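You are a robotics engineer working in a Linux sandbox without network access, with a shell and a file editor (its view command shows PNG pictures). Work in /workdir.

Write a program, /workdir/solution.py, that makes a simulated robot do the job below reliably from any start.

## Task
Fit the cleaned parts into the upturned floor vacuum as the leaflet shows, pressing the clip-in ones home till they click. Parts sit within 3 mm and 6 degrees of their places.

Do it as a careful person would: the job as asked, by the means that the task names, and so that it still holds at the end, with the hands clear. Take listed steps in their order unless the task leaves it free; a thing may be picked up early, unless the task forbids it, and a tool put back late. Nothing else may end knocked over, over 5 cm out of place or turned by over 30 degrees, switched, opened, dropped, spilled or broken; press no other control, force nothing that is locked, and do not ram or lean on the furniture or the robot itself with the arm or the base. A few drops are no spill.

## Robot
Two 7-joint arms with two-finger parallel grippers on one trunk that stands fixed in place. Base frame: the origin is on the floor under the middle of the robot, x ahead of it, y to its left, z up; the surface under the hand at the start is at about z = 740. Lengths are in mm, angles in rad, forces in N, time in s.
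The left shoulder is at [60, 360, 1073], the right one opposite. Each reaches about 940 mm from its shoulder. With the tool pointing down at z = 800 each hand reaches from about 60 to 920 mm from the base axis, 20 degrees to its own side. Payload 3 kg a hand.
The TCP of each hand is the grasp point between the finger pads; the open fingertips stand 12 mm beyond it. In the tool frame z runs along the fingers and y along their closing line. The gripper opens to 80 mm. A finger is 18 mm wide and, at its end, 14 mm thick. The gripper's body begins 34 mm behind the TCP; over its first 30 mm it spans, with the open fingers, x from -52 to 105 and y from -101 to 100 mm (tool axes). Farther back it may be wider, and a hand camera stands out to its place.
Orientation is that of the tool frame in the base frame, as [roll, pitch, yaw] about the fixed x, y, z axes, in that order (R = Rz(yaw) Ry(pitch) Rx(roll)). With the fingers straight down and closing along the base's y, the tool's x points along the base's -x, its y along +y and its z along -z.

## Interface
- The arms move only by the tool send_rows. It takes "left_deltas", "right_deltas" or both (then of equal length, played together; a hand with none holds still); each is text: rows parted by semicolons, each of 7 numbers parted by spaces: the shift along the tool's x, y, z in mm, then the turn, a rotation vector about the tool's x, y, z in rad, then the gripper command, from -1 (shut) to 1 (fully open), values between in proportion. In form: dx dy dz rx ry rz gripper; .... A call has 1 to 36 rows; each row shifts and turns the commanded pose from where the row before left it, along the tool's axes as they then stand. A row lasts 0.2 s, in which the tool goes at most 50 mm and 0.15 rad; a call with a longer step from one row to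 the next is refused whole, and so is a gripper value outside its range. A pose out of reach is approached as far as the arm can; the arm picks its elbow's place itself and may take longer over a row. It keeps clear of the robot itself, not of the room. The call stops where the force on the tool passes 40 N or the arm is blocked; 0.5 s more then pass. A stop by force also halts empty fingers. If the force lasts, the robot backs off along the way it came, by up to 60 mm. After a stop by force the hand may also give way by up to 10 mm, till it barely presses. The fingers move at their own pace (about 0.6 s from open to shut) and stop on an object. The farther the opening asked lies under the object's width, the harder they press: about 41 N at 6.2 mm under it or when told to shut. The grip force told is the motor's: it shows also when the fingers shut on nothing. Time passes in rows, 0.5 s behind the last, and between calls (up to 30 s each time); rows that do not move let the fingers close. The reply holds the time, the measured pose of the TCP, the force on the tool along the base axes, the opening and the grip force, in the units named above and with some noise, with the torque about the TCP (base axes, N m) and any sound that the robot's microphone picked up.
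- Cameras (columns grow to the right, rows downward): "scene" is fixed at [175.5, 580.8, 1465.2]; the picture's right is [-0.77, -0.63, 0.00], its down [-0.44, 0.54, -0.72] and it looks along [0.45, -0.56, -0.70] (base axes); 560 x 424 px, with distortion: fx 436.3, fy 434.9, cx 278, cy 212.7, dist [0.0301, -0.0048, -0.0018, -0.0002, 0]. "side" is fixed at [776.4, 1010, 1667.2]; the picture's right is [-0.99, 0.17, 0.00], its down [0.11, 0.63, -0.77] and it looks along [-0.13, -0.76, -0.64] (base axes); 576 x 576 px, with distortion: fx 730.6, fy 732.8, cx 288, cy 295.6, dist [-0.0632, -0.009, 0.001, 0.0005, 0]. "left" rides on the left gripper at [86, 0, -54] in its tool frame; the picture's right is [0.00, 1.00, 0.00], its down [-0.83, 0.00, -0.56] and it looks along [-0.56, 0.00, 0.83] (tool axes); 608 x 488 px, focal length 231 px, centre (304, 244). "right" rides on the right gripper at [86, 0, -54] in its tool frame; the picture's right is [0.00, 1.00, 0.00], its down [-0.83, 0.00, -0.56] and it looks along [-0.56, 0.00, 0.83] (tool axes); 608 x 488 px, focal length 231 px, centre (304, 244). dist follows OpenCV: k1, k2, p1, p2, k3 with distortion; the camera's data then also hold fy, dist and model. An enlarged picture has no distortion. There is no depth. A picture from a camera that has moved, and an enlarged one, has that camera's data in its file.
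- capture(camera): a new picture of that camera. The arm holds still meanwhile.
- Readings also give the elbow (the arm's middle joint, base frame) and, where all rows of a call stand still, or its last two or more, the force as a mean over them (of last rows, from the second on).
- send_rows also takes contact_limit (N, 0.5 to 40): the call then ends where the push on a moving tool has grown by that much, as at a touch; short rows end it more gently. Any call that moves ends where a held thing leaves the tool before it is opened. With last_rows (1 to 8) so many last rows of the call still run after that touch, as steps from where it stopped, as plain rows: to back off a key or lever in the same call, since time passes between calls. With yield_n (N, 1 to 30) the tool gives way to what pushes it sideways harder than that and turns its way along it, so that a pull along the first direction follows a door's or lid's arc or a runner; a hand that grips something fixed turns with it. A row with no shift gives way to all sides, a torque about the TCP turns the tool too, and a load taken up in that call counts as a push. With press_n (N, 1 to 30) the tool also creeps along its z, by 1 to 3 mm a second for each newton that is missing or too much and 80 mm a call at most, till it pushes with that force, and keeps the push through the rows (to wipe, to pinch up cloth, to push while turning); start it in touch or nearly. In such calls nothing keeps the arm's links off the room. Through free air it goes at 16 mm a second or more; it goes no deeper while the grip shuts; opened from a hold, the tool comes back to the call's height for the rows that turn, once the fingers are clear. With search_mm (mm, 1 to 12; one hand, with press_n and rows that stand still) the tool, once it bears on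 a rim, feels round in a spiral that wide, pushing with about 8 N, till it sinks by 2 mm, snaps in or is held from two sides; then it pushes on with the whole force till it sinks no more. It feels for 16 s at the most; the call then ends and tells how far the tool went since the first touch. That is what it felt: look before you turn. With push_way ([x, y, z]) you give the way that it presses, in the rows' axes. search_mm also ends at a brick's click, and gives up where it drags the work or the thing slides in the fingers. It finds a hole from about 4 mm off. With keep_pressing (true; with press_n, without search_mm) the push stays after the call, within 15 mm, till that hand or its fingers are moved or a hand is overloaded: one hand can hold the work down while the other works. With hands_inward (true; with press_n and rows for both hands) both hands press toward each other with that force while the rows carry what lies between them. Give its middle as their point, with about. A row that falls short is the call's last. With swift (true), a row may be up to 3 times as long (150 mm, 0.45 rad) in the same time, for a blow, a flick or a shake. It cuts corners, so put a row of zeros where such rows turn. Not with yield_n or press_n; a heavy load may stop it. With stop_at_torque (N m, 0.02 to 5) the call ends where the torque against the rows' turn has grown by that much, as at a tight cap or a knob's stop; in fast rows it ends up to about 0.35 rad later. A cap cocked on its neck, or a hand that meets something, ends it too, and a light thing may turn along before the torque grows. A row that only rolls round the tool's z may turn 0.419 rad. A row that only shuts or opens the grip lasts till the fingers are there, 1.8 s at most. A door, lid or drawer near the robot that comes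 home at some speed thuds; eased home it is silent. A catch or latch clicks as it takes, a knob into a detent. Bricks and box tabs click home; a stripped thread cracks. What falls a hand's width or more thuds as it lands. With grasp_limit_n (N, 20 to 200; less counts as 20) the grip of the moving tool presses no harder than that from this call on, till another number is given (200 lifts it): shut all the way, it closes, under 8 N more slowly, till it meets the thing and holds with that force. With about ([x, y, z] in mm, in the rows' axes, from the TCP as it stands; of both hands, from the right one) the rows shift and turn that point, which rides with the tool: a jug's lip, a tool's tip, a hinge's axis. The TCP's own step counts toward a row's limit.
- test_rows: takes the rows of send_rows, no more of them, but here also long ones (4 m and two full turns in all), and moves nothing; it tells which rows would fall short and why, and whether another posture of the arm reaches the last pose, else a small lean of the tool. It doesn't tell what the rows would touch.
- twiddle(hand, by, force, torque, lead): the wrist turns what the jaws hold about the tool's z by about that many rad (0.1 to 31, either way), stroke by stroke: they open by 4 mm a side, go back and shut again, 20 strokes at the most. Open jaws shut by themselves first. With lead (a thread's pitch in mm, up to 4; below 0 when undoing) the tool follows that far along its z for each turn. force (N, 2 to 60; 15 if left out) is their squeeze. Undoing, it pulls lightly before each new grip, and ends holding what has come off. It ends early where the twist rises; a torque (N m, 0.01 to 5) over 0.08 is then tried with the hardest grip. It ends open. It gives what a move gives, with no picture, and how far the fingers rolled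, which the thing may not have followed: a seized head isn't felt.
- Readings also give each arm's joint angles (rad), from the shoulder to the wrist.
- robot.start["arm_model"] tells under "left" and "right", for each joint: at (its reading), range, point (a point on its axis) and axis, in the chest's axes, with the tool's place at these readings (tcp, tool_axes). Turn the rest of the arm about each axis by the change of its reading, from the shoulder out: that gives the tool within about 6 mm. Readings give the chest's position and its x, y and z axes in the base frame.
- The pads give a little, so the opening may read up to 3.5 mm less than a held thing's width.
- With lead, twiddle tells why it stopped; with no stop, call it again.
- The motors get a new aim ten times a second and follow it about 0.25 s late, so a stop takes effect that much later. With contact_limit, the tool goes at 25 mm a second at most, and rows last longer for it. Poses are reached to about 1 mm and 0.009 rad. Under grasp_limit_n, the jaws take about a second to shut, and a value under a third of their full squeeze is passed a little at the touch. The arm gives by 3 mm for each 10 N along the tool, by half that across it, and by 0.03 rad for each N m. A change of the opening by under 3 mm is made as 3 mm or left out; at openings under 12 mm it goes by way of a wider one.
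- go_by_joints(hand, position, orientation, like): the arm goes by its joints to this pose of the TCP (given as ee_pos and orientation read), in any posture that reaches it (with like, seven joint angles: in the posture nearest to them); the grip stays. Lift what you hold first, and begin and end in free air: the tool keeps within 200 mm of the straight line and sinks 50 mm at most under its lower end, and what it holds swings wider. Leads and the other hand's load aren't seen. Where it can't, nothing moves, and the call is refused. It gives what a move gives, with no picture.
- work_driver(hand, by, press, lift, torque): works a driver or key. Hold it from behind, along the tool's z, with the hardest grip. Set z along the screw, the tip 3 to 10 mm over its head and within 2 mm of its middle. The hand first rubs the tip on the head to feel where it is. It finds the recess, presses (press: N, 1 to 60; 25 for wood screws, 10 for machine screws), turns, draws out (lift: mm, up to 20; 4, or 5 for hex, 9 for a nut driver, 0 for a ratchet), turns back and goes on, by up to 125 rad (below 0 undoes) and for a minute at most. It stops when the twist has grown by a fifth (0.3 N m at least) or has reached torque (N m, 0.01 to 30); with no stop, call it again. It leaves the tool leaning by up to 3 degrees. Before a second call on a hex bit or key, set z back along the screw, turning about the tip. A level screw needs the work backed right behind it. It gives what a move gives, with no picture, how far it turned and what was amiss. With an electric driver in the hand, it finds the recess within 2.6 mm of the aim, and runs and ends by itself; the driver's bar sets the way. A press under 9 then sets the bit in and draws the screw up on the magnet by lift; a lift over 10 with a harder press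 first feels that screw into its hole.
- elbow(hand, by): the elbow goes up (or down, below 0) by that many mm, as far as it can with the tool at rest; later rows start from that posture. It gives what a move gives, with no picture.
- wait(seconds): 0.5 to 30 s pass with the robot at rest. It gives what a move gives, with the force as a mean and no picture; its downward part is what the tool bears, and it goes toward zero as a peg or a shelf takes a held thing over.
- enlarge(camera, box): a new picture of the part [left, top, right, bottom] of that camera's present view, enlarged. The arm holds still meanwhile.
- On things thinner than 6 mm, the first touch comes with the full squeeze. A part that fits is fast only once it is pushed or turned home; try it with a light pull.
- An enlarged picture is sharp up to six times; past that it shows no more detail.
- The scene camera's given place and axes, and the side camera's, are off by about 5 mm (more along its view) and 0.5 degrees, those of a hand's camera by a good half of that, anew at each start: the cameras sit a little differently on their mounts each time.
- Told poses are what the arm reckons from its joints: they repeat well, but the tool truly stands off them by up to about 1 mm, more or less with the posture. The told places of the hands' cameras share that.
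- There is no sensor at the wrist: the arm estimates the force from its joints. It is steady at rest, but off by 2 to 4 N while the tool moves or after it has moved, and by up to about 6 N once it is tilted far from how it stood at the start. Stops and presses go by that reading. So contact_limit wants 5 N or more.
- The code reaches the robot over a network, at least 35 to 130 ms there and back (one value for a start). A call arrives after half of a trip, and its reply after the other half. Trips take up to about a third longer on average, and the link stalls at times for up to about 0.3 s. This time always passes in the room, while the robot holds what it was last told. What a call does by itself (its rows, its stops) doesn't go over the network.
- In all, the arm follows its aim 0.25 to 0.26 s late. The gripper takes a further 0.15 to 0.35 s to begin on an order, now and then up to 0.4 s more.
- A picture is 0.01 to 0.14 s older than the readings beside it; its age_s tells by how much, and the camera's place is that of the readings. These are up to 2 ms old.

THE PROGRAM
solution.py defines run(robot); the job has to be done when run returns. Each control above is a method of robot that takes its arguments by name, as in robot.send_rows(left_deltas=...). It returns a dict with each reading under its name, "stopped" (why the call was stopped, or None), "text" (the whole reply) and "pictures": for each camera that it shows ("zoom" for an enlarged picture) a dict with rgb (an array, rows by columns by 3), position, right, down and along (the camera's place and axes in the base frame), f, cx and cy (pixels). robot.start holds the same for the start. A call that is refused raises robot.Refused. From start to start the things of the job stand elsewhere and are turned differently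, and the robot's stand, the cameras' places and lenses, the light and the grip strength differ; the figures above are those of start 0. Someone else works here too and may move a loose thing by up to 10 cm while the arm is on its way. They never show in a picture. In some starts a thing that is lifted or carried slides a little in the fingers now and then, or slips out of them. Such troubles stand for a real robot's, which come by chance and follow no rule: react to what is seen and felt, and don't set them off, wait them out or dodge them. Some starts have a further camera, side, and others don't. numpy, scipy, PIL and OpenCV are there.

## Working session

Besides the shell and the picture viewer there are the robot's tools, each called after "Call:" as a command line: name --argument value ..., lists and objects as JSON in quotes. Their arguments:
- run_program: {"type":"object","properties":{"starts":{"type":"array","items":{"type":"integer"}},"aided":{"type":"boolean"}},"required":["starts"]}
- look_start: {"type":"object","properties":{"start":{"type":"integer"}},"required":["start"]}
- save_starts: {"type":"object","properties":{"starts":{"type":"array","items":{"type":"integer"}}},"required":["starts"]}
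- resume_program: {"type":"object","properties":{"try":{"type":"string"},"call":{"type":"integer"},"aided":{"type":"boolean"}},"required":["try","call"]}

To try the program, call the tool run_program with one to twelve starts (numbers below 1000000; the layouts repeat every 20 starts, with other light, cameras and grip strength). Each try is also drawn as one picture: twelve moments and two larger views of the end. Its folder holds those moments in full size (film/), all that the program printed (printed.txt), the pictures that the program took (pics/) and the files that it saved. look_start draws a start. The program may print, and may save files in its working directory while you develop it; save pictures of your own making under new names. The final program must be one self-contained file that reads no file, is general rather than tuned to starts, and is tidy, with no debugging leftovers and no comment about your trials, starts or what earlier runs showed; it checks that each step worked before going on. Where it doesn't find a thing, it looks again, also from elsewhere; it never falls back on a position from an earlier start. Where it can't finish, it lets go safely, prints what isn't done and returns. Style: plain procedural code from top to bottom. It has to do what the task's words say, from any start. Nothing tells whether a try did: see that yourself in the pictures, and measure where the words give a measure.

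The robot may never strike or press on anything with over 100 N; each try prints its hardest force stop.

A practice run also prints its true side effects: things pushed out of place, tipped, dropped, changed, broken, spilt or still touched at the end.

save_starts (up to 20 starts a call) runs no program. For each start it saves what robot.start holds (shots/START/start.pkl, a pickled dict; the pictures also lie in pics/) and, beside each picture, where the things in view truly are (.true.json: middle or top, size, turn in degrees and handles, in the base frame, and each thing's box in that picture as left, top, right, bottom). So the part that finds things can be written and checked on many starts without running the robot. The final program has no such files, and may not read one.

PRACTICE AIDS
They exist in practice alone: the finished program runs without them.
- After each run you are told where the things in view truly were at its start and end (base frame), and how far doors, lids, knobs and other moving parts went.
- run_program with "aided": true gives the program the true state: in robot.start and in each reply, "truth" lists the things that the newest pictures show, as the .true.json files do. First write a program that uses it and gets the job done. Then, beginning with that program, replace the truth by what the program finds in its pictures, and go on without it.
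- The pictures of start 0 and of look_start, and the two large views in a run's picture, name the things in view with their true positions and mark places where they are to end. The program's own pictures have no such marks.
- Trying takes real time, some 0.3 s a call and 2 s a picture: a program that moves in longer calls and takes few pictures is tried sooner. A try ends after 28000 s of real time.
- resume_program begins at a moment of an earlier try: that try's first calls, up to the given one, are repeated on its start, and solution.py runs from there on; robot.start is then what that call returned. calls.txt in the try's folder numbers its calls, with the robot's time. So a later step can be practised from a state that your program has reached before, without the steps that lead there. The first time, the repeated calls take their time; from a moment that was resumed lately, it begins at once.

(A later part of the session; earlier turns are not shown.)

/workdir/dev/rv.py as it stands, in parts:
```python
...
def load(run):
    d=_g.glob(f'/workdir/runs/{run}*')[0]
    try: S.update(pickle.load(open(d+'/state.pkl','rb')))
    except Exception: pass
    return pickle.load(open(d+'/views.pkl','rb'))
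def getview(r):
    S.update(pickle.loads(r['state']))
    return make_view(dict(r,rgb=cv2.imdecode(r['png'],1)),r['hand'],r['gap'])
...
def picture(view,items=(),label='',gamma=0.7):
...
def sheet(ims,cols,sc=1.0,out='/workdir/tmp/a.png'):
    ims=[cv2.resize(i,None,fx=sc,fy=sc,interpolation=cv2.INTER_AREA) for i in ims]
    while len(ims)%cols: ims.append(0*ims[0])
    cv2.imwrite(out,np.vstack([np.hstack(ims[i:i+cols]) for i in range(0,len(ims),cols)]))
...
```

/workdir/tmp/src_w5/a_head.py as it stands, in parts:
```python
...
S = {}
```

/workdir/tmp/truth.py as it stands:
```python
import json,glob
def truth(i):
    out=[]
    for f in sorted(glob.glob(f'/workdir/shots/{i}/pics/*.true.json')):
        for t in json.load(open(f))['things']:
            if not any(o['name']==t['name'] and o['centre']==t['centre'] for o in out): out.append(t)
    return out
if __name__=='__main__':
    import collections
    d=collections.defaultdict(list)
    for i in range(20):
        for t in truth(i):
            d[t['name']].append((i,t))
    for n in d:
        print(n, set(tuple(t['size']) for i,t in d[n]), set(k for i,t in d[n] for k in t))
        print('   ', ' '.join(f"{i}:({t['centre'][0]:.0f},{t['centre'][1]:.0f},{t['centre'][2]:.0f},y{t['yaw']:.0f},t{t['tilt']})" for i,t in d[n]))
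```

```bash
cd /workdir && sed -n 1,290p src/f_job.py
```

```text
# ---------------------------------------------------------------- getting about and looking round

STATIONS = ((330, 420), (320, 180), (500, 270), (630, 110), (650, 380), (480, 540))
SIDE = {"left": 1, "right": -1}
TOUCH = 8


def way_to(hand, before, goal, maps, load=None):
    """The poses `before`, continued by the best route to the goal that the arm can follow; or None."""
    start = before[-1] if before else tool_of(hand)
    return next((before + way for way in routes(hand, start, goal, maps, load) if in_reach(hand, before + way)), None)


def travel(hand, goal, maps=None, load=None):
    """Takes the hand to a pose over the things on the table. Returns whether it got there."""
    way = way_to(hand, [], goal, maps or height_maps(), load)
    return bool(way) and not move(hand, *way) and np.linalg.norm(tool_of(hand)[:3, 3] - goal[:3, 3]) < 25


def park(hand):
    goal = shift(*(S["shoulder"][hand] + [270, SIDE[hand] * 200, 50])) @ DOWN
    if not travel(hand, goal):
        move(hand, raised(tool_of(hand), max(0, goal[2, 3] - tool_of(hand)[2, 3])))
        try:
            call("go_by_joints", hand=hand, position=list(goal[:3, 3]),
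                 orientation=list(Rotation.from_matrix(goal[:3, :3]).as_euler("xyz")), like=S["home"][hand])
        except S["robot"].Refused:
            print(f"The {hand} arm can't go back to its side.")


def use(hand):
    if S["active"] != hand:
        park(S["active"])
    S["active"] = hand


def both_hands():
    return sorted(HANDS, key=lambda hand: hand != S["active"])


def viewpoint(hand, target, distance, yaw, slant):
    """The tool's pose at which its camera looks at a point from the given distance, slant degrees off the vertical."""
    camera = shift(*target) @ turn("z", yaw) @ turn("y", -slant) @ shift(z=distance) @ turn("x", 180) @ turn("z", -90)
    return camera @ inverse(CAMERA_ON_TOOL)


def go_above(hand, x, y):
    use(hand)
    return travel(hand, viewpoint(hand, (x, y, S["table"] + 400), 0, 0, 10 + (x - 300) / 18))


def calibrate(hand, views):
    """Finds how the camera truly sits on the hand, and how this arm reckons, from views of the chassis."""
    use(hand)
    chassis, centre = S["chassis"], S["chassis"][:3, 3]
    azimuth, far = heading(centre - S["shoulder"][hand]), len(views)
    for swing, slant, distance in ((0, 48, 300), (-60, 30, 200), (0, 16, 310), (60, 30, 200)):
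        if travel(hand, viewpoint(hand, centre, distance, azimuth + swing, slant)):
            views.append(look(hand, apply(chassis, lathe((CHASSIS_RADIUS + 8, 0)))))
    q, support, _ = fit_outline(views, chassis_outline, lambda q, view: (chassis @ nudge(q[:6]), view["told"] @ nudge(q[6:])),
                                [8, 8, 5, .2, .2, 4, 3, 3, 3, .4, .4, .4], (7, 5, 3, 2, 1.2, 1))
    note("calibrated", hand, len(views), q, support, six(chassis @ nudge(q[:6])))  #DEV
    if support > 0.55 and len(views) > far + 1:
        if not S["calibrated"]:
            S["chassis"] = chassis @ nudge(q[:6])
            S["table"] = S["chassis"][2, 3] - DECK_HEIGHT
        S["mount"][hand], S["offset"][hand] = nudge(q[6:]), S["chassis"] @ inverse(chassis @ nudge(q[:6]))
        S["calibrated"].add(hand)


def look_closer(thing):
    """Checks a doubtful sighting on an enlarged picture from above it."""
    x, y = thing["pose"][:2, 3]
    hand = "left" if y > 0 else "right"
    if go_above(hand, np.clip(x - 100, 320, 660), np.clip(y, -500, 500)):
        view = look(hand, np.vstack(pieces_at(thing["kind"], thing["pose"])))
        thing["pose"], thing["sure"] = refined([view], thing["kind"], thing["pose"], chassis_pieces())
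        note("closer", thing["kind"], thing["pose"][:3, 3], thing["sure"])  #DEV


def missing_kinds():
    kinds = [step[0] for step in STEPS]
    for thing in S["things"]:
        kinds.remove(thing["kind"])
    return kinds


def find_parts(views):
    """Adds to the known things the missing ones that the views show on the table."""
    region = cv2.dilate(S["mat"], disc(100)) & (1 - footprint(chassis_pieces(), 4))
    found = [thing for kind in sorted(set(missing_kinds()))
             for thing in sightings(views, kind, S["table"], region, chassis_pieces())]
    for thing in sorted(found, key=lambda thing: -thing["sure"]):
        own = footprint(pieces_at(thing["kind"], thing["pose"]))
        if thing["kind"] in missing_kinds() and np.sum(own & footprint(others())) < 0.2 * own.sum():
            if 0.03 < thing["sure"] < 0.25:
                look_closer(thing)
            if thing["sure"] > 0.18:
                S["things"].append(thing)


def find_again(kind):
    """Looks from several sides for a part near where it was last known, however it may lie. Returns whether it is found."""
    near, maps, views = S["last"][kind], height_maps(), []
    target = np.r_[near[:2], S["table"] + 40]
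    for hand in sorted(HANDS, key=lambda hand: np.linalg.norm(S["shoulder"][hand] - target) + 80 * (hand != S["active"])):
        azimuth = heading(target - S["shoulder"][hand])
        for swing, slant in ((0, 4), (-75, 30), (0, 38), (75, 30), (-40, 22), (40, 22)):
            if len(views) < 4:
                use(hand)
                if travel(hand, lifted_clear(hand, viewpoint(hand, target, 280, azimuth + swing, slant), maps), maps):
                    views.append(look(hand, target + lathe((150, 0))))
    if not views:
        return False
    region = footprint([target + lathe((150, 0))]) & (1 - footprint(chassis_pieces(), 4))
    found = sightings(views, kind, S["table"], region, chassis_pieces()) if region.any() else []
    twins = [middle_of(kind, pose_of(thing)) for thing in S["things"] if thing["kind"] == kind]
    if len(views) > 1:
        found += tumbled_sightings(views, kind, tumbled_guesses(views, kind, near, known_heights()) + free_seats(kind)[:4])
    found = [thing for thing in found if all(np.linalg.norm(middle_of(kind, thing["pose"]) - twin) > 15 for twin in twins)]
    best = max(found, key=lambda thing: thing["sure"], default={"sure": 0})
    note("again", kind, len(views), [(round(float(t["sure"]), 2), "astray" in t) for t in sorted(found, key=lambda t: -t["sure"])[:3]], describe(best))  #DEV
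    if best["sure"] > 0.2:
        S["things"].append(best)
    return best["sure"] > 0.2


def lose(thing, point):
    """Forgets the pose of a part that isn't as expected, and looks for it anew."""
    S["things"] = [other for other in S["things"] if other is not thing]
    S["last"][thing["kind"]] = point
    S["stale"] = S["stale"] or not find_again(thing["kind"])


def survey():
    """Looks over the whole table and finds the chassis, the loose parts and all that is in the way."""
    S["clutter"] = np.full(MAP_CELLS, 300, np.float32)
    S["things"] = [thing for thing in S["things"] if "seat" in thing]
    aside = np.array([0, -35, 35])[[S["surveys"] % 3, -S["surveys"] % 3]]
    S["surveys"] += 1
    views = [look(hand) for hand in both_hands() for x, y in STATIONS + aside if go_above(hand, x, SIDE[hand] * y)]
    S["mat"] = find_mat(views)
    chassis = find_chassis(views)
    if chassis is None:
        return
    S["chassis"] = chassis
    for hand in both_hands():
        if hand not in S["calibrated"]:
            calibrate(hand, [view for view in views if view["hand"] == hand])
    if len(S["calibrated"]) == len(HANDS):
        find_parts(views)
        S["clutter"], S["stale"] = map_clutter(views), False
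        if any([find_again(kind) for kind in missing_kinds() if kind in S["last"]]):
            S["clutter"] = map_clutter(views)
    note("survey", six(S["chassis"]), " ".join(f"{t['kind']}:{t['sure']:.2f}@{t['pose'][0, 3]:.0f},{t['pose'][1, 3]:.0f}" for t in S["things"] if "seat" not in t), "MISSING" * bool(missing_kinds()), missing_kinds())  #DEV


# ---------------------------------------------------------------- handling a part

def look_at(hand, kind, pose):
    return look(hand, np.vstack(pieces_at(kind, pose)))


def holding(hand, grasp):
    return max(grasp["width"] - 5, 0.8) < gap_of(hand) < grasp["width"] + 4


def let_go(hand, grasp):
    set_opening(hand, opening_for(grasp, 3))
    move(hand, raised(tool_of(hand), 70))


def overlook(tool, kind, pose):
    """A pose with the tool's orientation from which its camera looks steeply down on a part."""
    slant, length = np.clip(np.arcsin(tool[2, 0]), 0.28, 0.7), np.ptp(outline_points(kind), axis=0).max()
    eye = middle_of(kind, pose) - (110 + length / 2) * tool[:3, :3] @ [-np.sin(slant), 0, np.cos(slant)]
    return shift(*(eye - apply(tool, CAMERA_ON_TOOL[:3, 3]))) @ tool


def last_look(thing, hand, grasp, maps):
    """Makes a part's pose exact from close by. Returns whether it lies where the grasp was planned for."""
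    kind, expected = thing["kind"], thing["pose"]
    tool = expected @ grasp["pose"]
    if not any(travel(hand, lifted_clear(hand, pose, maps), maps)
               for pose in (overlook(tool, kind, expected), raised(tool, 70))):
        return False
    pose, sure = refined([look_at(hand, kind, expected)], kind, expected, [] if "astray" in thing else chassis_pieces())
    note("last look", kind, pose[:3, 3] - expected[:3, 3], angle_between(expected, pose), sure)  #DEV
    if sure < (0.12 if S["failed"] else 0.25):
        lose(thing, middle_of(kind, expected))
        return False
    thing["pose"] = pose
    return apart(kind, pose, expected) < 6


def pick(plan):
    """Takes hold of a part and lifts it, noting how it lies in the hand. Returns whether that has worked."""
    thing, hand, grasp = plan["thing"], plan["hand"], plan["grasp"]
    set_opening(hand, opening_for(grasp, 5))
    if not last_look(thing, hand, grasp, height_maps()):
        return False
    kind, pose = thing["kind"], thing["pose"]
    tool = pose @ grasp["pose"]
    tool = raised(tool, shortfall(tool, grasp, height_maps(thing)) * ("astray" in thing))
    before = shift(*(20 * unit([0, 0, 1] - tool[2, 1] * tool[:3, 1]))) @ tool
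    if not travel(hand, raised(before, 25)):
        return False
    if not move(hand, before, contact_limit=TOUCH):
        lower(hand, tool)
    if np.linalg.norm((tool_of(hand) - tool)[:3, 3]) < 3:
        set_opening(hand, 0)
        call("send_rows", **deltas(hand, [np.zeros(6)] * 2))
    if S["opening"][hand] == 0 and holding(hand, grasp):
        view = look_at(hand, kind, pose)
        off = inverse(tool) @ view["tool"]
        held = inverse(tool @ shift(off[0, 3], 0, off[2, 3])) @ pose
        ways = np.array([view["tool"][:3, :3].T @ unit(np.cross(view["tool"][:3, 1], [0, 0, 1])), [0, 1, 0]])
        q, support, _ = fit_outline([view], outline_of(kind), lambda q, view: (view["tool"] @ shift(*(q @ ways)) @ held, camera_of(view)),
                                    [1.5, 1], (4, 2.5, 1.5, 1))
        note("gripped", kind, gap_of(hand), six(off), "pushed", q, support)  #DEV
        if support > 0.1:
            plan["held"] = shift(*(q * [abs(q[0]) > 1.2, 1] * (support > 0.25) @ ways)) @ held
            plan["traced"] = traced_outline(view, kind, view["tool"] @ plan["held"])
            if not move(hand, raised(tool, 25), contact_limit=12):
                return True
    note("pick failed", gap_of(hand))  #DEV
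    let_go(hand, grasp)
    lose(thing, middle_of(kind, pose))
    return False


def check_hold(plan):
    """Compares the held part with its look when gripped, for it may have slid. Returns whether its pose is known."""
    hand, (points, *rest) = plan["hand"], plan["traced"]
    view = look_at(hand, plan["thing"]["kind"], tool_of(hand) @ plan["held"])
    still, slid = (fit_outline([view], lambda *_: plan["traced"], lambda q, view: (view["tool"] @ nudge(q), camera_of(view)), *freedom)
                   for freedom in (([.25, .3, .25, .2, .3, .2], (2, 1.2)), ([4, .4, 4, .3, 5, .3], (7, 5, 3, 2, 1.2))))
    if max(still[1], slid[1]) < 0.4:
        starts = [np.array([x, 0, z, 0, pitch, 0]) for x, z, pitch in ((0, 8, 0), (0, 3, 12), (0, 3, -12), (6, 3, 0), (-6, 3, 0))]
        fits = [fit_outline([view], lambda *_: plan["traced"], lambda q, view: (view["tool"] @ nudge(start + q), camera_of(view)),
                            [4, .4, 4, .3, 5, .3], (5, 3, 2, 1.2)) for start in starts]
        slid = max([slid] + [(start + q, *supports) for start, (q, *supports) in zip(starts, fits)], key=lambda fit: fit[1])
    q, support, _ = slid if slid[1] > still[1] + 0.17 else still
    note("held", plan["thing"]["kind"], "still", still[0][:3], still[1], "slid", slid[0][[0, 1, 2, 4]], slid[1], "SLID" * (q is slid[0]), "gap", gap_of(hand))  #DEV
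    if support > 0.25:
        plan["held"], plan["traced"] = nudge(q) @ plan["held"], (apply(nudge(q), points), *rest)
    return support > 0.25


def follow_chassis(hand, hiding):
    """Fits the chassis anew as this hand's camera sees it. Returns whether it is still in its place."""
    pose, support, _ = fit_pose([look(hand)], "chassis", S["chassis"], [3, 3, 1, .2, .2, 1], (4, 3, 2, 1.2, 1), hiding)
    note("chassis", six(inverse(S["chassis"]) @ pose), support)  #DEV
    if support > 0.45:
        S["chassis"] = pose
    return support > 0.45


def down_of(hand):
    return (-tool_of(hand)[2, :3]).tolist()


def bear_down(hand, force, **search):
    """Presses straight down; with search_mm it feels its way off a rim and returns whether it has sunk in."""
    reply = call("send_rows", **deltas(hand, [np.zeros(6)] * 8), press_n=force, push_way=down_of(hand), **search)
    return "sank" in str(reply["stopped"])


def hover(hand, goal):
    """Brings the tool to a pose more exactly than one move does."""
    for _ in range(4):
        if move(hand, goal, contact_limit=TOUCH) or np.linalg.norm((tool_of(hand) - goal)[:2, 3]) < 0.35:
            return


def lower(hand, goal):
    """Goes down to a pose or till something is touched; the joints' friction alone may end the first try."""
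    if move(hand, goal, contact_limit=TOUCH) and tool_of(hand)[2, 3] - goal[2, 3] > 6:
        move(hand, goal, contact_limit=TOUCH)


def lay_down(plan, goal):
    """Lays the held part on the table. Returns whether it lies there."""
    thing, hand, grasp = plan["thing"], plan["hand"], plan["grasp"]
    load = apply(plan["held"], outline_points(thing["kind"]))
    if not travel(hand, raised(goal @ inverse(plan["held"]), 86), height_maps(thing), load) or not holding(hand, grasp):
        return False
    check_hold(plan)
```

```bash
cd /workdir && sed -n 290,560p src/f_job.py; cat dev/hooks.py; cat dev/s.sh; cat dev/lg.py
```

```text
    check_hold(plan)
    tool = goal @ inverse(plan["held"])
    lower(hand, raised(tool, -0.5))
    note("laid", thing["kind"], (tool_of(hand) - tool)[:3, 3])  #DEV
    if tool_of(hand)[2, 3] - tool[2, 3] > 10:
        S["stale"] = True
        return False
    if goal is not thing["pose"]:
        thing.pop("astray", None)
    thing.update(pose=goal, shifted=thing.get("shifted", 0) + 1)
    return holding(hand, grasp)


def dip_roller(plan, tool, outward):
    """Leans a roller on its slot's outer wall and tips its far end down past the divider, so that it can't roll as it drops."""
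    hand, along = plan["hand"], inverse(plan["held"])[0, 3]
    height = tool_of(hand)[2, 3] - tool[2, 3]
    tool = raised(shift(*(2.4 * outward)) @ tool, height)
    move(hand, tool, step=1.3)
    slope = min(max(height - 7, 0) / (73 + abs(along)), 2.8 / max(73 - abs(along), 1))
    tip = shift(along, 0, 14) @ turn("y", -np.sign(along) * np.degrees(slope)) @ shift(-along, 0, -14)
    note("outward", (tool_of(hand) - tool)[:3, 3], S["now"][hand + "_ft_force"], "dip", np.degrees(slope))  #DEV
    plain = tool_of(hand) @ plan["held"]
    move(hand, plain @ tip @ inverse(plan["held"]), contact_limit=2 * TOUCH)


def insert(plan, goal):
    """Brings the held part down into a seat. Returns whether it is there."""
    thing, hand, grasp, kind = plan["thing"], plan["hand"], plan["grasp"], plan["thing"]["kind"]
    entry, seat = ENTRY[kind], inverse(S["chassis"]) @ goal
    outward = OUTWARD.get(kind, 0) * S["chassis"][:3, 1]
    for _ in range(4):
        load = apply(plan["held"], outline_points(kind))
        if not travel(hand, raised(goal @ inverse(plan["held"]), entry + 28), height_maps(thing), load):
            return False
        if not holding(hand, grasp) or not check_hold(plan):
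            return False
        if not follow_chassis(hand, others(thing) + pieces_at(kind, tool_of(hand) @ plan["held"])):
            S["stale"] = True
            return False
        goal = S["chassis"] @ seat
        tool = shift(*(-0.6 * outward)) @ goal @ inverse(plan["held"])
        short = shortfall(tool, grasp, height_maps(thing))
        if short > MOST_FALL[kind] + 2:
            return False
        move(hand, raised(tool, entry + 14))
        hover(hand, raised(tool, entry + 3))
        move(hand, raised(tool, short - 0.5), contact_limit=TOUCH)
        enough = min(short + 3, max(entry - 2, 2.2, short + 1.5))
        note("down", kind, "short", short, (tool_of(hand) - tool)[:3, 3], "enough", enough)  #DEV
        if holding(hand, grasp) and tool_of(hand)[2, 3] - tool[2, 3] > enough and not (S["snaps"] or kind in OUTWARD):
            enough += 2 * (bear_down(hand, 9, search_mm=4) and kind != "lid")
            note("felt", kind, (tool_of(hand) - tool)[:3, 3])  #DEV
        if not holding(hand, grasp):
            return False
        height = tool_of(hand)[2, 3] - tool[2, 3]
        if height <= max(enough, thing.get("wrong way", 0) - 1.2) or S["snaps"]:
            if kind in OUTWARD:
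                dip_roller(plan, tool, outward)
            thing.pop("astray", None)
            thing["seat"] = seat
            return True
        move(hand, raised(tool_of(hand), entry + 15), contact_limit=20)
        if kind == "lid":
            # The slot for the cup's divider is hidden under the lid, so the other way round is tried next.
            plan["held"], thing["pose"] = plan["held"] @ turn("z", 180), thing["pose"] @ turn("z", 180)
            thing["wrong way"] = min(height, 6.5)
            if grasp_cost(hand, dict(grasp, pose=inverse(plan["held"])), goal, height_maps(thing), MOST_FALL[kind] + 2) > 50:
                return False
    return False


def transfer(plan):
    """Picks a part up and puts it where the plan says, or else back. Returns whether the plan was met."""
    thing, hand = plan["thing"], plan["hand"]
    if not pick(plan):
        return False
    S["snaps"] = 0
    done = (insert if plan["seated"] else lay_down)(plan, plan["goal"])
    placed = done or holding(hand, plan["grasp"]) and lay_down(plan, thing["pose"])
    if not placed and holding(hand, plan["grasp"]):
        lower(hand, raised(tool_of(hand), S["table"] - tool_of(hand)[2, 3]))
    where = middle_of(thing["kind"], tool_of(hand) @ plan["held"])
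    let_go(hand, plan["grasp"])
    if not placed:
        note("LOST", thing["kind"], where)  #DEV
        lose(thing, where)
    return done


def drag(plan):
    """Draws a part over the table under the fingertips. Returns whether the hand went all the way."""
    thing, hand = plan["thing"], plan["hand"]
    way = shift(*(plan["goal"] - thing["pose"])[:3, 3])
    set_opening(hand, 0)
    if not last_look(thing, hand, plan["grasp"], height_maps()):
        return False
    tool = thing["pose"] @ plan["grasp"]["pose"]
    if not travel(hand, raised(tool, 30)):
        return False
    move(hand, raised(tool, 1), contact_limit=TOUCH)
    bear_down(hand, 7)
    stopped = move(hand, way @ tool_of(hand), step=4, press_n=7, push_way=down_of(hand))
    note("dragged", way[:3, 3], tool_of(hand)[:3, 3] - tool[:3, 3], stopped)  #DEV
    move(hand, raised(tool_of(hand), 50))
    thing["pose"] = way @ thing["pose"]
    return not stopped


def press_at(hand, kind, tool):
    """Presses a part down with the fingertips, harder and harder till it clicks. Returns how far it stands proud."""
    def proud():
        note("pressed", kind, tool_of(hand)[:3, 3] - tool[:3, 3], S["now"][hand + "_ft_force"], S["snaps"])  #DEV
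        return tool_of(hand)[2, 3] - tool[2, 3]

    move(hand, raised(tool, ENTRY[kind] + 5))
    move(hand, raised(tool, 4), contact_limit=TOUCH)
    bear_down(hand, 10)
    if proud() > 4.5 and kind not in CLIP_IN and kind not in OUTWARD:
        bear_down(hand, 15, search_mm=3)
    for stage in range(4):
        height = proud()
        if kind not in CLIP_IN or S["snaps"] or height > 4 and stage > 1:
            return height
        move(hand, raised(tool, height + 4))
        move(hand, raised(tool, height - 1), contact_limit=TOUCH)
        if stage < 2:
            bear_down(hand, 30 if height < 4 else 15, **({"search_mm": 3} if stage or height > 4 else {}))
        else:
            note("pushed clip", kind)  #DEV
            move(hand, raised(tool_of(hand), -23 if stage == 2 else -19), step=8 if stage == 2 else 20)
    return proud()


def press_home(thing, hand):
    """Feels whether a part lies in its seat and presses a clip-in one till it clicks. Returns whether it is home."""
    kind, pose, maps = thing["kind"], pose_of(thing), height_maps(thing)
    spots, heights = PRESSES[kind], {}
    for index in [*range(len(spots)), *range(len(spots) - 1)]:
        if heights.get(index, np.inf) < 4.5:
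            continue
        presses = sorted(spots[index], key=lambda press: grasp_cost(hand, press, pose, maps, 20)
                         + angle_between(pose @ press["pose"], tool_of(hand)) / 90)
        set_opening(hand, presses[0]["width"])
        tool = next((tool for tool in (pose @ press["pose"] for press in presses) if travel(hand, raised(tool, 45))), None)
        if tool is not None:
            heights[index] = press_at(hand, kind, tool)
            move(hand, raised(tool, 50))
    if heights and max(heights.values()) < 4.5 and (S["snaps"] or kind not in CLIP_IN):
        # A part that is home shows how far the fingertips truly reach.
        S["longer"][hand] += 0.4 * np.clip(min(heights.values()) - 0.6, -1.5, 1.5)
        return True
    note("NOT HOME", kind)  #DEV
    lose(thing, middle_of(kind, pose))
    return False


# ---------------------------------------------------------------- the job

def free_seats(kind):
    """The poses in which a part of this kind may end."""
    seated = [thing for thing in S["things"] if "seat" in thing]
    frames = {"chassis": S["chassis"], **{thing["kind"]: pose_of(thing) for thing in seated}}
    seats = [frames[base] @ shift(*place) @ turn("z", 360 * k / turns)
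             for name, base, place, turns in STEPS if name == kind and base in frames for k in range(turns)]
    return [seat for seat in seats if all(np.linalg.norm((seat - pose_of(thing))[:3, 3]) > 5 for thing in seated)]


def workable(plans):
    """The easiest of the plans that the arm can follow from end to end, or None."""
    for plan in sorted(plans, key=lambda plan: plan["cost"])[:12]:
        hand, thing, grip = plan["hand"], plan["thing"], plan["grasp"]["pose"]
        use(hand)
        way = way_to(hand, [], thing["pose"] @ grip, height_maps())
        if way and way_to(hand, way, plan["goal"] @ grip, height_maps(thing), apply(inverse(grip), outline_points(thing["kind"]))):
            return plan
        note("out of reach", hand, six(grip @ DOWN))  #DEV
    return None


def make_room(thing, loose):
    """A move that takes away a neighbour that keeps the hand from a part."""
    near = [other for other in loose if other is not thing and np.linalg.norm((other["pose"] - thing["pose"])[:2, 3]) < 170]
    eases = {id(other): ease_of_taking(other, height_maps(other)) + 20 * other.get("shifted", 0) for other in near}
    good_enough = min(ease_of_taking(thing, height_maps(thing, *near)) + 6, ease_of_taking(thing, height_maps(thing)) - 3)
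    for other in sorted(near, key=lambda other: -eases[id(other)]):
        rest = [kept for kept in near if kept is not other]
        if ease_of_taking(thing, height_maps(thing, *rest)) <= good_enough:
            near = rest
    if not ease_of_taking(thing, height_maps(thing, *near)) <= good_enough < np.inf or any(eases[id(other)] > 39 for other in near):
        return None
    spots = free_spots(height_maps(), thing["pose"][:3, 3], 190)
    return workable([plan for other in near for plan in transfers(other, [], spots)])


def next_move(kind):
    """The next move toward a seat: straight there, to a stopover for a new grasp, or a step that makes room for the hand."""
    loose, seats = [thing for thing in S["things"] if "seat" not in thing], free_seats(kind)
    wanted = [thing for thing in loose if thing["kind"] == kind]
    wanted = [thing for thing in wanted if "astray" in thing] or wanted
    plan = workable([plan for thing in wanted for plan in transfers(thing, seats) if plan["cost"] < 16])
    plan = plan or workable([plan for thing in wanted
                             for plan in transfers(thing, seats, free_spots(height_maps(thing), thing["pose"][:3, 3]))])
    for thing in wanted:
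        plan = plan or make_room(thing, loose)
    return plan or workable([plan for thing in wanted if kind != "caster" for plan in drags(thing)])


def lies_in_seat(kind):
    """A part that has ended in a free seat without being known to, now entered as seated; or None."""
    for thing in S["things"]:
        for seat in free_seats(kind) if thing["kind"] == kind and "seat" not in thing else []:
            if apart(kind, thing["pose"], seat) < 5:
                thing["seat"] = inverse(S["chassis"]) @ seat
                return thing
    return None


def fit(kind):
    """Brings one part home, looking round again whenever things aren't as expected. Returns whether it is home."""
    S["failed"], S["snaps"], pressed, idle = [], 0, 0, 0
    for _ in range(16):
        if S["stale"]:
            survey()
        thing = lies_in_seat(kind) if pressed < 2 else None
        plan = None if thing or S["stale"] else next_move(kind)
        if plan:
            note("=====", plan["thing"]["kind"], plan["hand"], six(plan["grasp"]["pose"] @ DOWN), plan["goal"][:3, 3], plan["seated"], plan["cost"], "DRAG" * ("drag" in plan))  #DEV
            pressed = 0
            if not (drag(plan) if "drag" in plan else transfer(plan)):
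                S["failed"].append((plan["hand"], id(plan["grasp"])))
            elif plan["seated"]:
                thing = plan["thing"]
        elif not thing:
            note("NO PLAN", kind)  #DEV
            S["stale"], idle = True, idle + 1
            if idle > 1: return False  #DEV
            if idle > 3:
                break
        if thing:
            pressed += 1
            if press_home(thing, S["active"]):
                return True
    return False


def set_up(robot):
    S.clear()
    S.update(robot=robot, now=robot.start, opening=dict.fromkeys(HANDS, 80.0), mount=dict.fromkeys(HANDS, np.eye(4)),
             offset=dict.fromkeys(HANDS, np.eye(4)), bias=dict.fromkeys(HANDS, np.zeros(3)), longer=dict.fromkeys(HANDS, 0.0),
             balance={}, lens={}, shoulder={}, home={}, calibrated=set(), things=[], failed=[], snaps=0, surveys=0, last={},
             stale=True, table=740.0, chassis=np.eye(4), clutter=np.full(MAP_CELLS, 300, np.float32), active="right")
    for hand in HANDS:
        joint = robot.start["arm_model"][hand]["point"][1]
        S["shoulder"][hand] = np.array(robot.start["chest position"]) + joint @ np.array(robot.start["chest axes"])
        S["home"][hand] = list(robot.start[hand + "_joint angles"])
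        view = make_view(robot.start["pictures"][hand], hand, gap_of(hand))
        S["lens"][hand] = {"f": view["f"], "centre": view["centre"], "size": np.array(view["rgb"].shape[1::-1])}
    use("left")


def run(robot):
    set_up(robot)
    done = 0
    while done < len(STEPS) and fit(STEPS[done][0]):
        done += 1
    park(S["active"])
    print("All parts are fitted." if done == len(STEPS) else "Not fitted: " + ", ".join(step[0] for step in STEPS[done:]))


# ---------------------------------------------------------------- DEV hooks
import pickle as _pickle, time as _time, re as _re, json as _json
_REC=[]; _N=[0]; _T0=_time.time()
_LOG=[]
def note(*a):
    line=' '.join(str(x) for x in [f"[{_N[0]} t{S['now']['time_s']:.0f}]", *[(str(np.round(x,1).tolist()).replace(' ','').replace('-0.0','0').replace('.0,',',') if isinstance(x,np.ndarray) else round(float(x),2) if isinstance(x,(float,np.floating)) else x) for x in a]])
    _LOG.append(line)
    if 'robot' not in S or not hasattr(S['robot'],'send_rows'): print(line)
def six(T):
    return np.r_[T[:3,3], np.degrees(Rotation.from_matrix(T[:3,:3]).as_rotvec())]
_STD=('stopped','text','time_s','chest position','chest axes','pictures','truth')
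def trace(control, arguments, reply):
    _N[0]+=1
    extra={k:v for k,v in reply.items() if k not in _STD and not _re.match(r'(left|right)_(ee_pos|orientation|ft_force|ft_torque|finger_gap|grasp_force|joint angles|elbow)$',k)}
    extra={k:v for k,v in extra.items() if not _re.search('mean force|joints allow|stopped in|stops so far',k)}
    if control in('capture','enlarge'): 
        if 'truth' in reply: S['truth']=reply['truth']
        return
    opts={k:v for k,v in arguments.items() if not k.endswith('_deltas')}
    hand=[h for h in HANDS if h+'_deltas' in arguments]
    if control=='test_rows':
        if 'fall short' in reply['text']: note('   test_rows:',reply['text'][:230].replace('\n',' | '))
        return
    if reply.get('stopped') or extra:
        h=hand[0] if hand else S['active']
        note('   ',opts,(reply.get('stopped') or '').replace('the force on the tool changed by as much as was asked','TOUCH').split('; the commanded')[0],extra,'p',np.array(reply[h+'_ee_pos']),'F',np.array(reply[h+'_ft_force']),'gap',reply[h+'_finger_gap'])
def record(picture, hand, tool, gap):
    ok,buf=cv2.imencode('.png',picture['rgb'])
    _REC.append(dict({k:v for k,v in picture.items() if k!='rgb'},png=buf,hand=hand,tool=tool,gap=gap,call=_N[0],truth=S.get('truth'),
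        state=_pickle.dumps({k:S.get(k) for k in ('mount','longer','bias','offset','balance','chassis','table','things','opening','active')})))
def dump():
    _pickle.dump(_REC,open('views.pkl','wb'))
    _pickle.dump({k:v for k,v in S.items() if k not in('robot','now','views','clear')},open('state.pkl','wb'))
    note('real seconds',_time.time()-_T0)
    open('log.txt','w').write('\n'.join(_LOG)+'\n')
    print('calls',_N[0],'t',round(S['now']['time_s']),'real',round(_time.time()-_T0),'surveys',S['surveys'],{k:sum(k in l for l in _LOG) for k in ('=====','LOST','pick failed','felt','SLID','pushed clip','NO PLAN','NOT HOME','DRAG','again','MISSING','out of reach','thud') if any(k in l for l in _LOG)})
NAMES={'battery pack':'battery','battery cover':'cover','rubber roller':'rubber roller','bristle roller':'bristle roller','brush guard':'guard','dust cup':'cup','pleated filter':'filter','dust cup lid':'lid','wheel unit':'wheel','corner brush':'brush','ball caster':'caster','floor vacuum chassis':'chassis'}
MID={'battery':(0,0,10.3),'cover':(0,0,7),'rubber roller':(0,0,14),'bristle roller':(0,0,14),'guard':(0,0,6),'cup':(0,0,22),'filter':(0,0,17.5),'lid':(0,0,6.5),'wheel':(0,0,30),'brush':(8.5,0,8),'caster':(0,0,17.5),'chassis':(0,0,33-58)}
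def tposes(T):
    return [(NAMES[t['name']],shift(*t['centre'])@turn('z',t['yaw'])@turn('y',t['tilt'])@shift(*(-np.array(MID[NAMES[t['name']]])))) for t in T if t['name'] in NAMES]
def describe(t):
    if 'pose' not in t: return ''
    k=t['kind']; p=t['pose']; m=middle_of(k,p); s=f"at {m.round().astype(int).tolist()} tilt {np.degrees(np.arccos(np.clip(p[2,2],-1,1))):.0f}"
    for u in S.get('truth') or []:
        if NAMES.get(u['name'])==k and (np.linalg.norm(m-u['centre'])<100 or k not in('wheel','brush')): s+=f" TRUE {[round(x) for x in u['centre']]} tilt {u['tilt']}"
    return s
def resume(robot, name, n):
    d='/workdir/runs/'+name
    R=_pickle.load(open(d+'/views.pkl','rb')); S.update(_pickle.load(open(d+'/state.pkl','rb')))
    S.update(robot=robot, now=robot.start, stale=False, failed=[], snaps=0); S.setdefault('last',{}); S.setdefault('longer',dict.fromkeys(HANDS,0.)); S.setdefault('bias',dict.fromkeys(HANDS,np.zeros(3)))
    if 'lens' not in S:
        S['lens']={}
        for h in HANDS:
            r=next(r for r in R if r['hand']==h); v=make_view(dict(r,rgb=cv2.imdecode(r['png'],1)),h,r['tool'],80)
            S['lens'][h]={"f": v["f"], "centre": v["centre"], "size": np.array(v["rgb"].shape[1::-1]),"on_tool": inverse(r['tool']) @ v["told"]}
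    r=min(R,key=lambda r:abs(r['call']-n)); S.update(_pickle.loads(r['state'])); S['active']=r['hand']; _N[0]=n
    S['opening']={h:(0. if S['now'][h+'_grasp_force']>10 else gap_of(h)) for h in HANDS}
def steps_from(k):
    while k<len(STEPS) and fit(STEPS[k][0]): k+=1
    park(S['active']); print('done',k)
_run=run
def run(robot):
    import builtins, traceback
    global _LOG
    try: _run(robot)
    except Exception: print(traceback.format_exc())
    finally: dump()
#!/bin/bash
# short log: only the unusual lines
python3 /workdir/dev/lg.py "$@" | grep -v -E " chassis \[|pressed .* [01]$|snap\}|held .* slid \[[^]]*\] [0-9.]+  gap|leaflet|gripped|last look .* (0\.[4-9][0-9]*|1.0)$|down .*enough|^[0-9]+ TOUCH|chassis found|calibrated|closer" | cut -c1-${W:-150}
# usage: lg.py run [from [to]]  : compact log
import sys,re,glob
d=sorted(glob.glob('/workdir/runs/*'+sys.argv[1]+'*'))[-1]; a=int(sys.argv[2]) if len(sys.argv)>2 else 0; b=int(sys.argv[3]) if len(sys.argv)>3 else 10**9
last=None
for l in open(d+'/log.txt'):
    m=re.match(r'\[(\d+) t(\d+)\] (.*)',l)
    if not m or not a<=int(m[1])<=b: continue
    s=m[3]
    s=re.sub(r", 'push_way': \[.*?\]","",s); s=re.sub(r"stopped in row \d+ \(\w+ hand\): ","",s); s=s.replace("{'contact_limit': 8} ","").replace(" {} "," ").replace("'","")
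    s=re.sub(r"(it sank|it bears|it felt|the force on).{20,}?( p \[| \{)",lambda k:k[0][:38]+k[2],s)
    if s==last or ("stops so far" in s and not re.search("TOUCH|snap|limit at|left the|sank|passed",s)): continue
    last=s; print(m[1],s.strip()[:200])
```

```bash
cd /workdir && cp -r src tmp/src_w6 && python3 dev/lg.py 022_start116 && ls runs/022_start116 && echo ------- && W=200 bash dev/s.sh 022_start111 | grep -v test_rows | awk '!/out of reach/ || ++n<6' | tail -70
```

```text
40 chassis found 0.08 [(np.float32(-0.017), 0.12), (np.float32(-0.017), 0.13)]
40 NO PLAN battery
78 chassis found 0.07 [(np.float32(-0.026), 0.15), (np.float32(-0.02), 0.15)]
78 NO PLAN battery
80 real seconds 80.74
calls.txt
film
film.png
log.txt
pics
printed.txt
solution.py
state.pkl
views.pkl
-------
71 survey [476.2,59.2,797.9,0,0.1,89.0] wheel:0.87@688,368 wheel:0.87@379,363 cover:0.78@547,-285 lid:0.71@497,-152 bristle roller:0.62@312,331 battery:0.51@285,-178 filter:0.48@344,-326 rubber roller
75 ===== battery left [0,0,23,0,0,180.0] [540.2,58.1,773.3] True 3.86
108 ===== cover right [1.8,0,19.7,0,15,0.0] [540.1,58.1,794.7] True 1.53
142 ===== rubber roller right [69.5,0,32,0,0,0.0] [451.7,59.8,770.8] True 10.91
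175 outward [1.2,-0.1,-0.1] [5.5, -2.5, -1.0] dip 0.83
194 ===== bristle roller right [-45,0,21.5,0,0,0.0] [484.4,58.9,771.0] True 4.01
217 outward [-1,0.3,0.4] [-1.8, -1.1, 4.1] dip 5.61
238 ===== guard left [-1.8,-36,17.9,-23.5,0,178.5] [468.2,59.7,794.9] True 2.02
272 ===== cup left [13.6,-1.8,43.9,11.8,11.8,-89.4] [391.3,60.7,762.5] True 5.14
303 ===== filter left [0,1.8,38.9,-11.8,11.8,89.4] [392.4,96.5,764.9] True 4.62
313 pick failed 0.0
334 again filter 4 [(0.85, False), (0.35, True), (0.35, True)] at [387, -278, 757] tilt 0
336 ===== filter right [0,-1.8,38.9,11.8,-11.8,89.4] [392.4,96.5,764.9] True 5.19
371 ===== lid left [-1.8,0,19.7,-23.5,0,178.5] [391.5,60.9,801.8] True 1.65
394 {press_n: 9, search_mm: 4}  {the left tool went since the first touch: [-0.6, 0.9, 0.1]} p [391.3,60.2,824.6] F [-2.6,-3.8,7.5] gap 48.8
394 felt lid [-1.2,1.4,4.0]
420 ===== wheel left [-9,0,30.3,-69.3,-69.3,69.3] [285.8,-191.2,754.9] False 24.99
436 laid wheel [-0.1,-0.1,1.3]
440 ===== wheel left [-8,0,24,-85.9,0,158.2] [312,-176,739.9] False 12.67
444 last look wheel [-1.2,-1,0.0] 0.43 0.27
456 laid wheel [-0.2,0.3,0.0]
461 ===== wheel left [0,0,50,0,0,-90.0] [466.7,-44.5,763.7] True 1.3
501 ===== wheel right [-10.9,0,18.5,-142.8,0,109.6] [338.2,-160.8,754.9] False 26.87
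521 laid wheel [0.7,0.8,0.1]
529 out of reach left [-8,0,24,0,-37,0.0]
533 out of reach left [-8,0,24,0,-37,0.0]
537 out of reach left [-8,0,24,0,-37,0.0]
541 out of reach left [-8,0,24,0,-37,0.0]
545 out of reach left [-8,0,24,0,-33,0.0]
575 ===== wheel left [-27,0,17,58.1,-75.7,-58.1] [315.3,-141.6,754.9] False -11.41 DRAG
585 dragged [-23,19.3,0.0] [-21.8,17.5,0.6] None
636 ===== wheel left [-27,0,17,-110.1,-30.1,110.1] [299.9,-166.8,754.9] False -11.19 DRAG
645 dragged [-15,-26,0.0] [-13.9,-26.5,0.5] None
696 ===== wheel left [-27,0,17,-110.2,-29.8,110.2] [330.6,-168.2,754.9] False -11.36 DRAG
705 dragged [30,0,0.0] [29.6,-0.4,0.5] None
756 ===== wheel left [-27,0,17,58.4,-75.6,-58.4] [361.3,-168.2,754.9] False -11.43 DRAG
765 dragged [30,0,0.0] [29.2,-0.8,0.3] None
768 ===== wheel left [-8,0,24,0,-37,0.0] [312,-176,739.9] False 13.73
788 laid wheel [0.1,-0.9,1.2]
792 ===== wheel left [0,1.8,51.9,-11.8,11.8,89.4] [470.4,163.2,763.6] True 2.24
830 ===== caster right [-6.9,0,19.6,-142.8,0,109.6] [470.7,-166.9,751.9] False 12.57
834 last look caster [0.1,2.7,0.0] 5.91 0.29
846 laid caster [0,0.4,0.0]
852 ===== caster left [-5.5,0,26,0,-53,0.0] [589.5,57.2,784.7] True 1.55
856 last look caster [2,-1,0.0] 0.29 0.27
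872 {press_n: 9, search_mm: 4} it sank and bears again, or is held fr {the left tool went since the first touch: [-0.7, 0.1, 0.3]} p [593.3,63.7,819.0] F [2.9,-2.3,1.2] gap 22.4
872 felt caster [-0.3,-0.2,7.9]
883 {press_n: 15, search_mm: 3} the force on the tool passed its limit p [589.5,58,842.8] F [0.5,-1.7,-1.2] gap 0.0
886 {press_n: 15, search_mm: 3}  {the left tool went since the first touch: [1.0, 2.7, 0.2]} p [590.5,60.1,842.9] F [-0.1,-2,8.7] gap 0.0
887 NOT HOME caster
899 again caster 4 [(0.05, False), (0.05, False), (0.04, True)] at [696, 141, 752] tilt 90
966 again caster 4 [(0.1, True), (0.1, True), (0.09, True)] at [591, 58, 810] tilt 2
966 survey [476.2,59.3,797.9,0,0,89.0] brush:0.40@604,-157 brush:0.88@678,-274 MISSING [caster]
966 NO PLAN caster
1028 again caster 4 [(0.1, True), (0.1, True), (0.09, True)] at [591, 58, 809] tilt 2
1028 survey [476.4,59.5,798.1,0,0,89.0] brush:0.48@604,-157 brush:0.33@678,-274 MISSING [caster]
1028 NO PLAN caster
1030 real seconds 1396.24
```

```bash
cd /workdir && cat dev/rv.py tmp/v.py dev/drop.py dev/build.py; ls runs | tail -20
```

```text
# helpers to replay recorded views:  exec(open('/workdir/dev/rv.py').read())
import glob as _g, pickle, sys
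for _f in sorted(_g.glob('/workdir/src/*.py')): exec(open(_f).read())
exec(open('/workdir/dev/hooks.py').read())
sys.path.insert(0,'/workdir/tmp')
from truth import truth
S['now']={'time_s':0}; S['longer']=dict.fromkeys(HANDS,0.); S['offset']=dict.fromkeys(HANDS,np.eye(4))
def load(run):
    d=_g.glob(f'/workdir/runs/{run}*')[0]
    try: S.update(pickle.load(open(d+'/state.pkl','rb')))
    except Exception: pass
    return pickle.load(open(d+'/views.pkl','rb'))
def getview(r):
    S.update(pickle.loads(r['state']))
    return make_view(dict(r,rgb=cv2.imdecode(r['png'],1)),r['hand'],r['gap'])
def at(R,n): return min(R,key=lambda r:abs(r['call']-n))
def picture(view,items=(),label='',gamma=0.7):
    im=np.ascontiguousarray((255*(view['rgb']/255)**gamma).astype(np.uint8)[...,::-1])
    for kind,pose,col in items:
        pts=(chassis_outline(view,pose) if kind=='chassis' else part_outline(view,kind,pose))[0]
        if len(pts):
            for u in project(view,apply(pose,pts)):
                if abs(u).max()<3000: cv2.circle(im,(int(u[0]*8),int(u[1]*8)),8,col,-1,cv2.LINE_AA,3)
    cv2.putText(im,str(label),(4,18),0,0.6,(0,255,255),2)
    return im
def sheet(ims,cols,sc=1.0,out='/workdir/tmp/a.png'):
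    ims=[cv2.resize(i,None,fx=sc,fy=sc,interpolation=cv2.INTER_AREA) for i in ims]
    while len(ims)%cols: ims.append(0*ims[0])
    cv2.imwrite(out,np.vstack([np.hstack(ims[i:i+cols]) for i in range(0,len(ims),cols)]))
def idx(R,n): return int(np.argmin([abs(r['call']-n) for r in R]))
# usage: v.py run call call ...   -> sheet of recorded pictures
exec(open('/workdir/dev/rv.py').read())
ims=[]
args=sys.argv[1:]
for a in args:
    if '_start' in a: R=load(a); continue
    r=at(R,int(a)); v=getview(r); ims.append(picture(v,label=r['call']))
sheet(ims,3 if len(ims)>4 else 2,0.85 if len(ims)>4 else 1)
# dev only: lets parts fall on the way to their seats, to practise the recovery
_travel=travel; _dropped=set(); _rng=[None]
def travel(hand, goal, maps=None, load=None):
    n=sum('seat' in t for t in S['things']); c=S['chassis'][:2,3]
    if _rng[0] is None: _rng[0]=np.random.default_rng(int(abs(S['robot'].start['left_ee_pos'][1])*10))
    if load is not None and n not in _dropped and np.linalg.norm(apply(goal,load).mean(axis=0)[:2]-c)<135 and np.linalg.norm(tool_of(hand)[:2,3]-c)>140:
        _dropped.add(n)
        if _rng[0].random()<DROP_P:
            way=way_to(hand,[],goal,maps,load)
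            if way:
                poses=[tool_of(hand)]
                for g in way: poses+=between(hand,poses[-1],g)
                ok=[i for i,p in enumerate(poses) if 1<i<len(poses)-1 and np.linalg.norm(apply(p,load).mean(axis=0)[:2]-c)<190] or [len(poses)-2]
                i=int(_rng[0].choice(ok)); rows=[np.r_[m[:3,3],Rotation.from_matrix(m[:3,:3]).as_rotvec()] for m in (inverse(a)@b for a,b in zip(poses,poses[1:]))][:i]
                while rows: call('send_rows',**deltas(hand,rows[:36])); rows=rows[36:]
                note('DROPPING at',tool_of(hand)[:3,3]); set_opening(hand,min(80,gap_of(hand)+12)); call('wait',seconds=0.5); set_opening(hand,0); call('wait',seconds=0.5)
                return False
    return _travel(hand,goal,maps,load)
DROP_P=1.0
import sys,glob,re
final='final' in sys.argv
parts=[open(f).read() for f in sorted(glob.glob('/workdir/src/*.py'))]
text=''.join(parts)
if final:
    text=''.join(l for l in text.splitlines(True) if '#DEV' not in l)
else:
    text+=open('/workdir/dev/hooks.py').read()
    for a in sys.argv[1:]: text+='\n'+open(a).read()
open('/workdir/solution.py','w').write(text)
compile(text,'solution.py','exec'); print(len(text.splitlines()),'lines')
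018_start103
018_start104
018_start105
018_start118
019_start107
019_start108
019_start109
019_start120
019_start122
019_start138
020_start138
021_start138
022_start111
022_start112
022_start114
022_start115
022_start116
022_start117
022_start119
022_start158
```

```bash
cd /workdir && OMP_NUM_THREADS=1 python3 - <<'E'
exec(open('/workdir/dev/rv.py').read())
R=load('022_start116')
print([(r['call'],r['hand']) for r in R])
sheet([picture(getview(r),label=r['call'],gamma=1) for r in R[:12]],4,0.6)
print(S['balance'])
E
```

```text
[(5, 'left'), (8, 'left'), (11, 'left'), (14, 'left'), (17, 'left'), (20, 'left'), (25, 'right'), (28, 'right'), (31, 'right'), (34, 'right'), (37, 'right'), (40, 'right'), (43, 'right'), (46, 'right'), (49, 'right'), (52, 'right'), (55, 'right'), (58, 'right'), (63, 'left'), (66, 'left'), (69, 'left'), (72, 'left'), (75, 'left'), (78, 'left')]
{}
```

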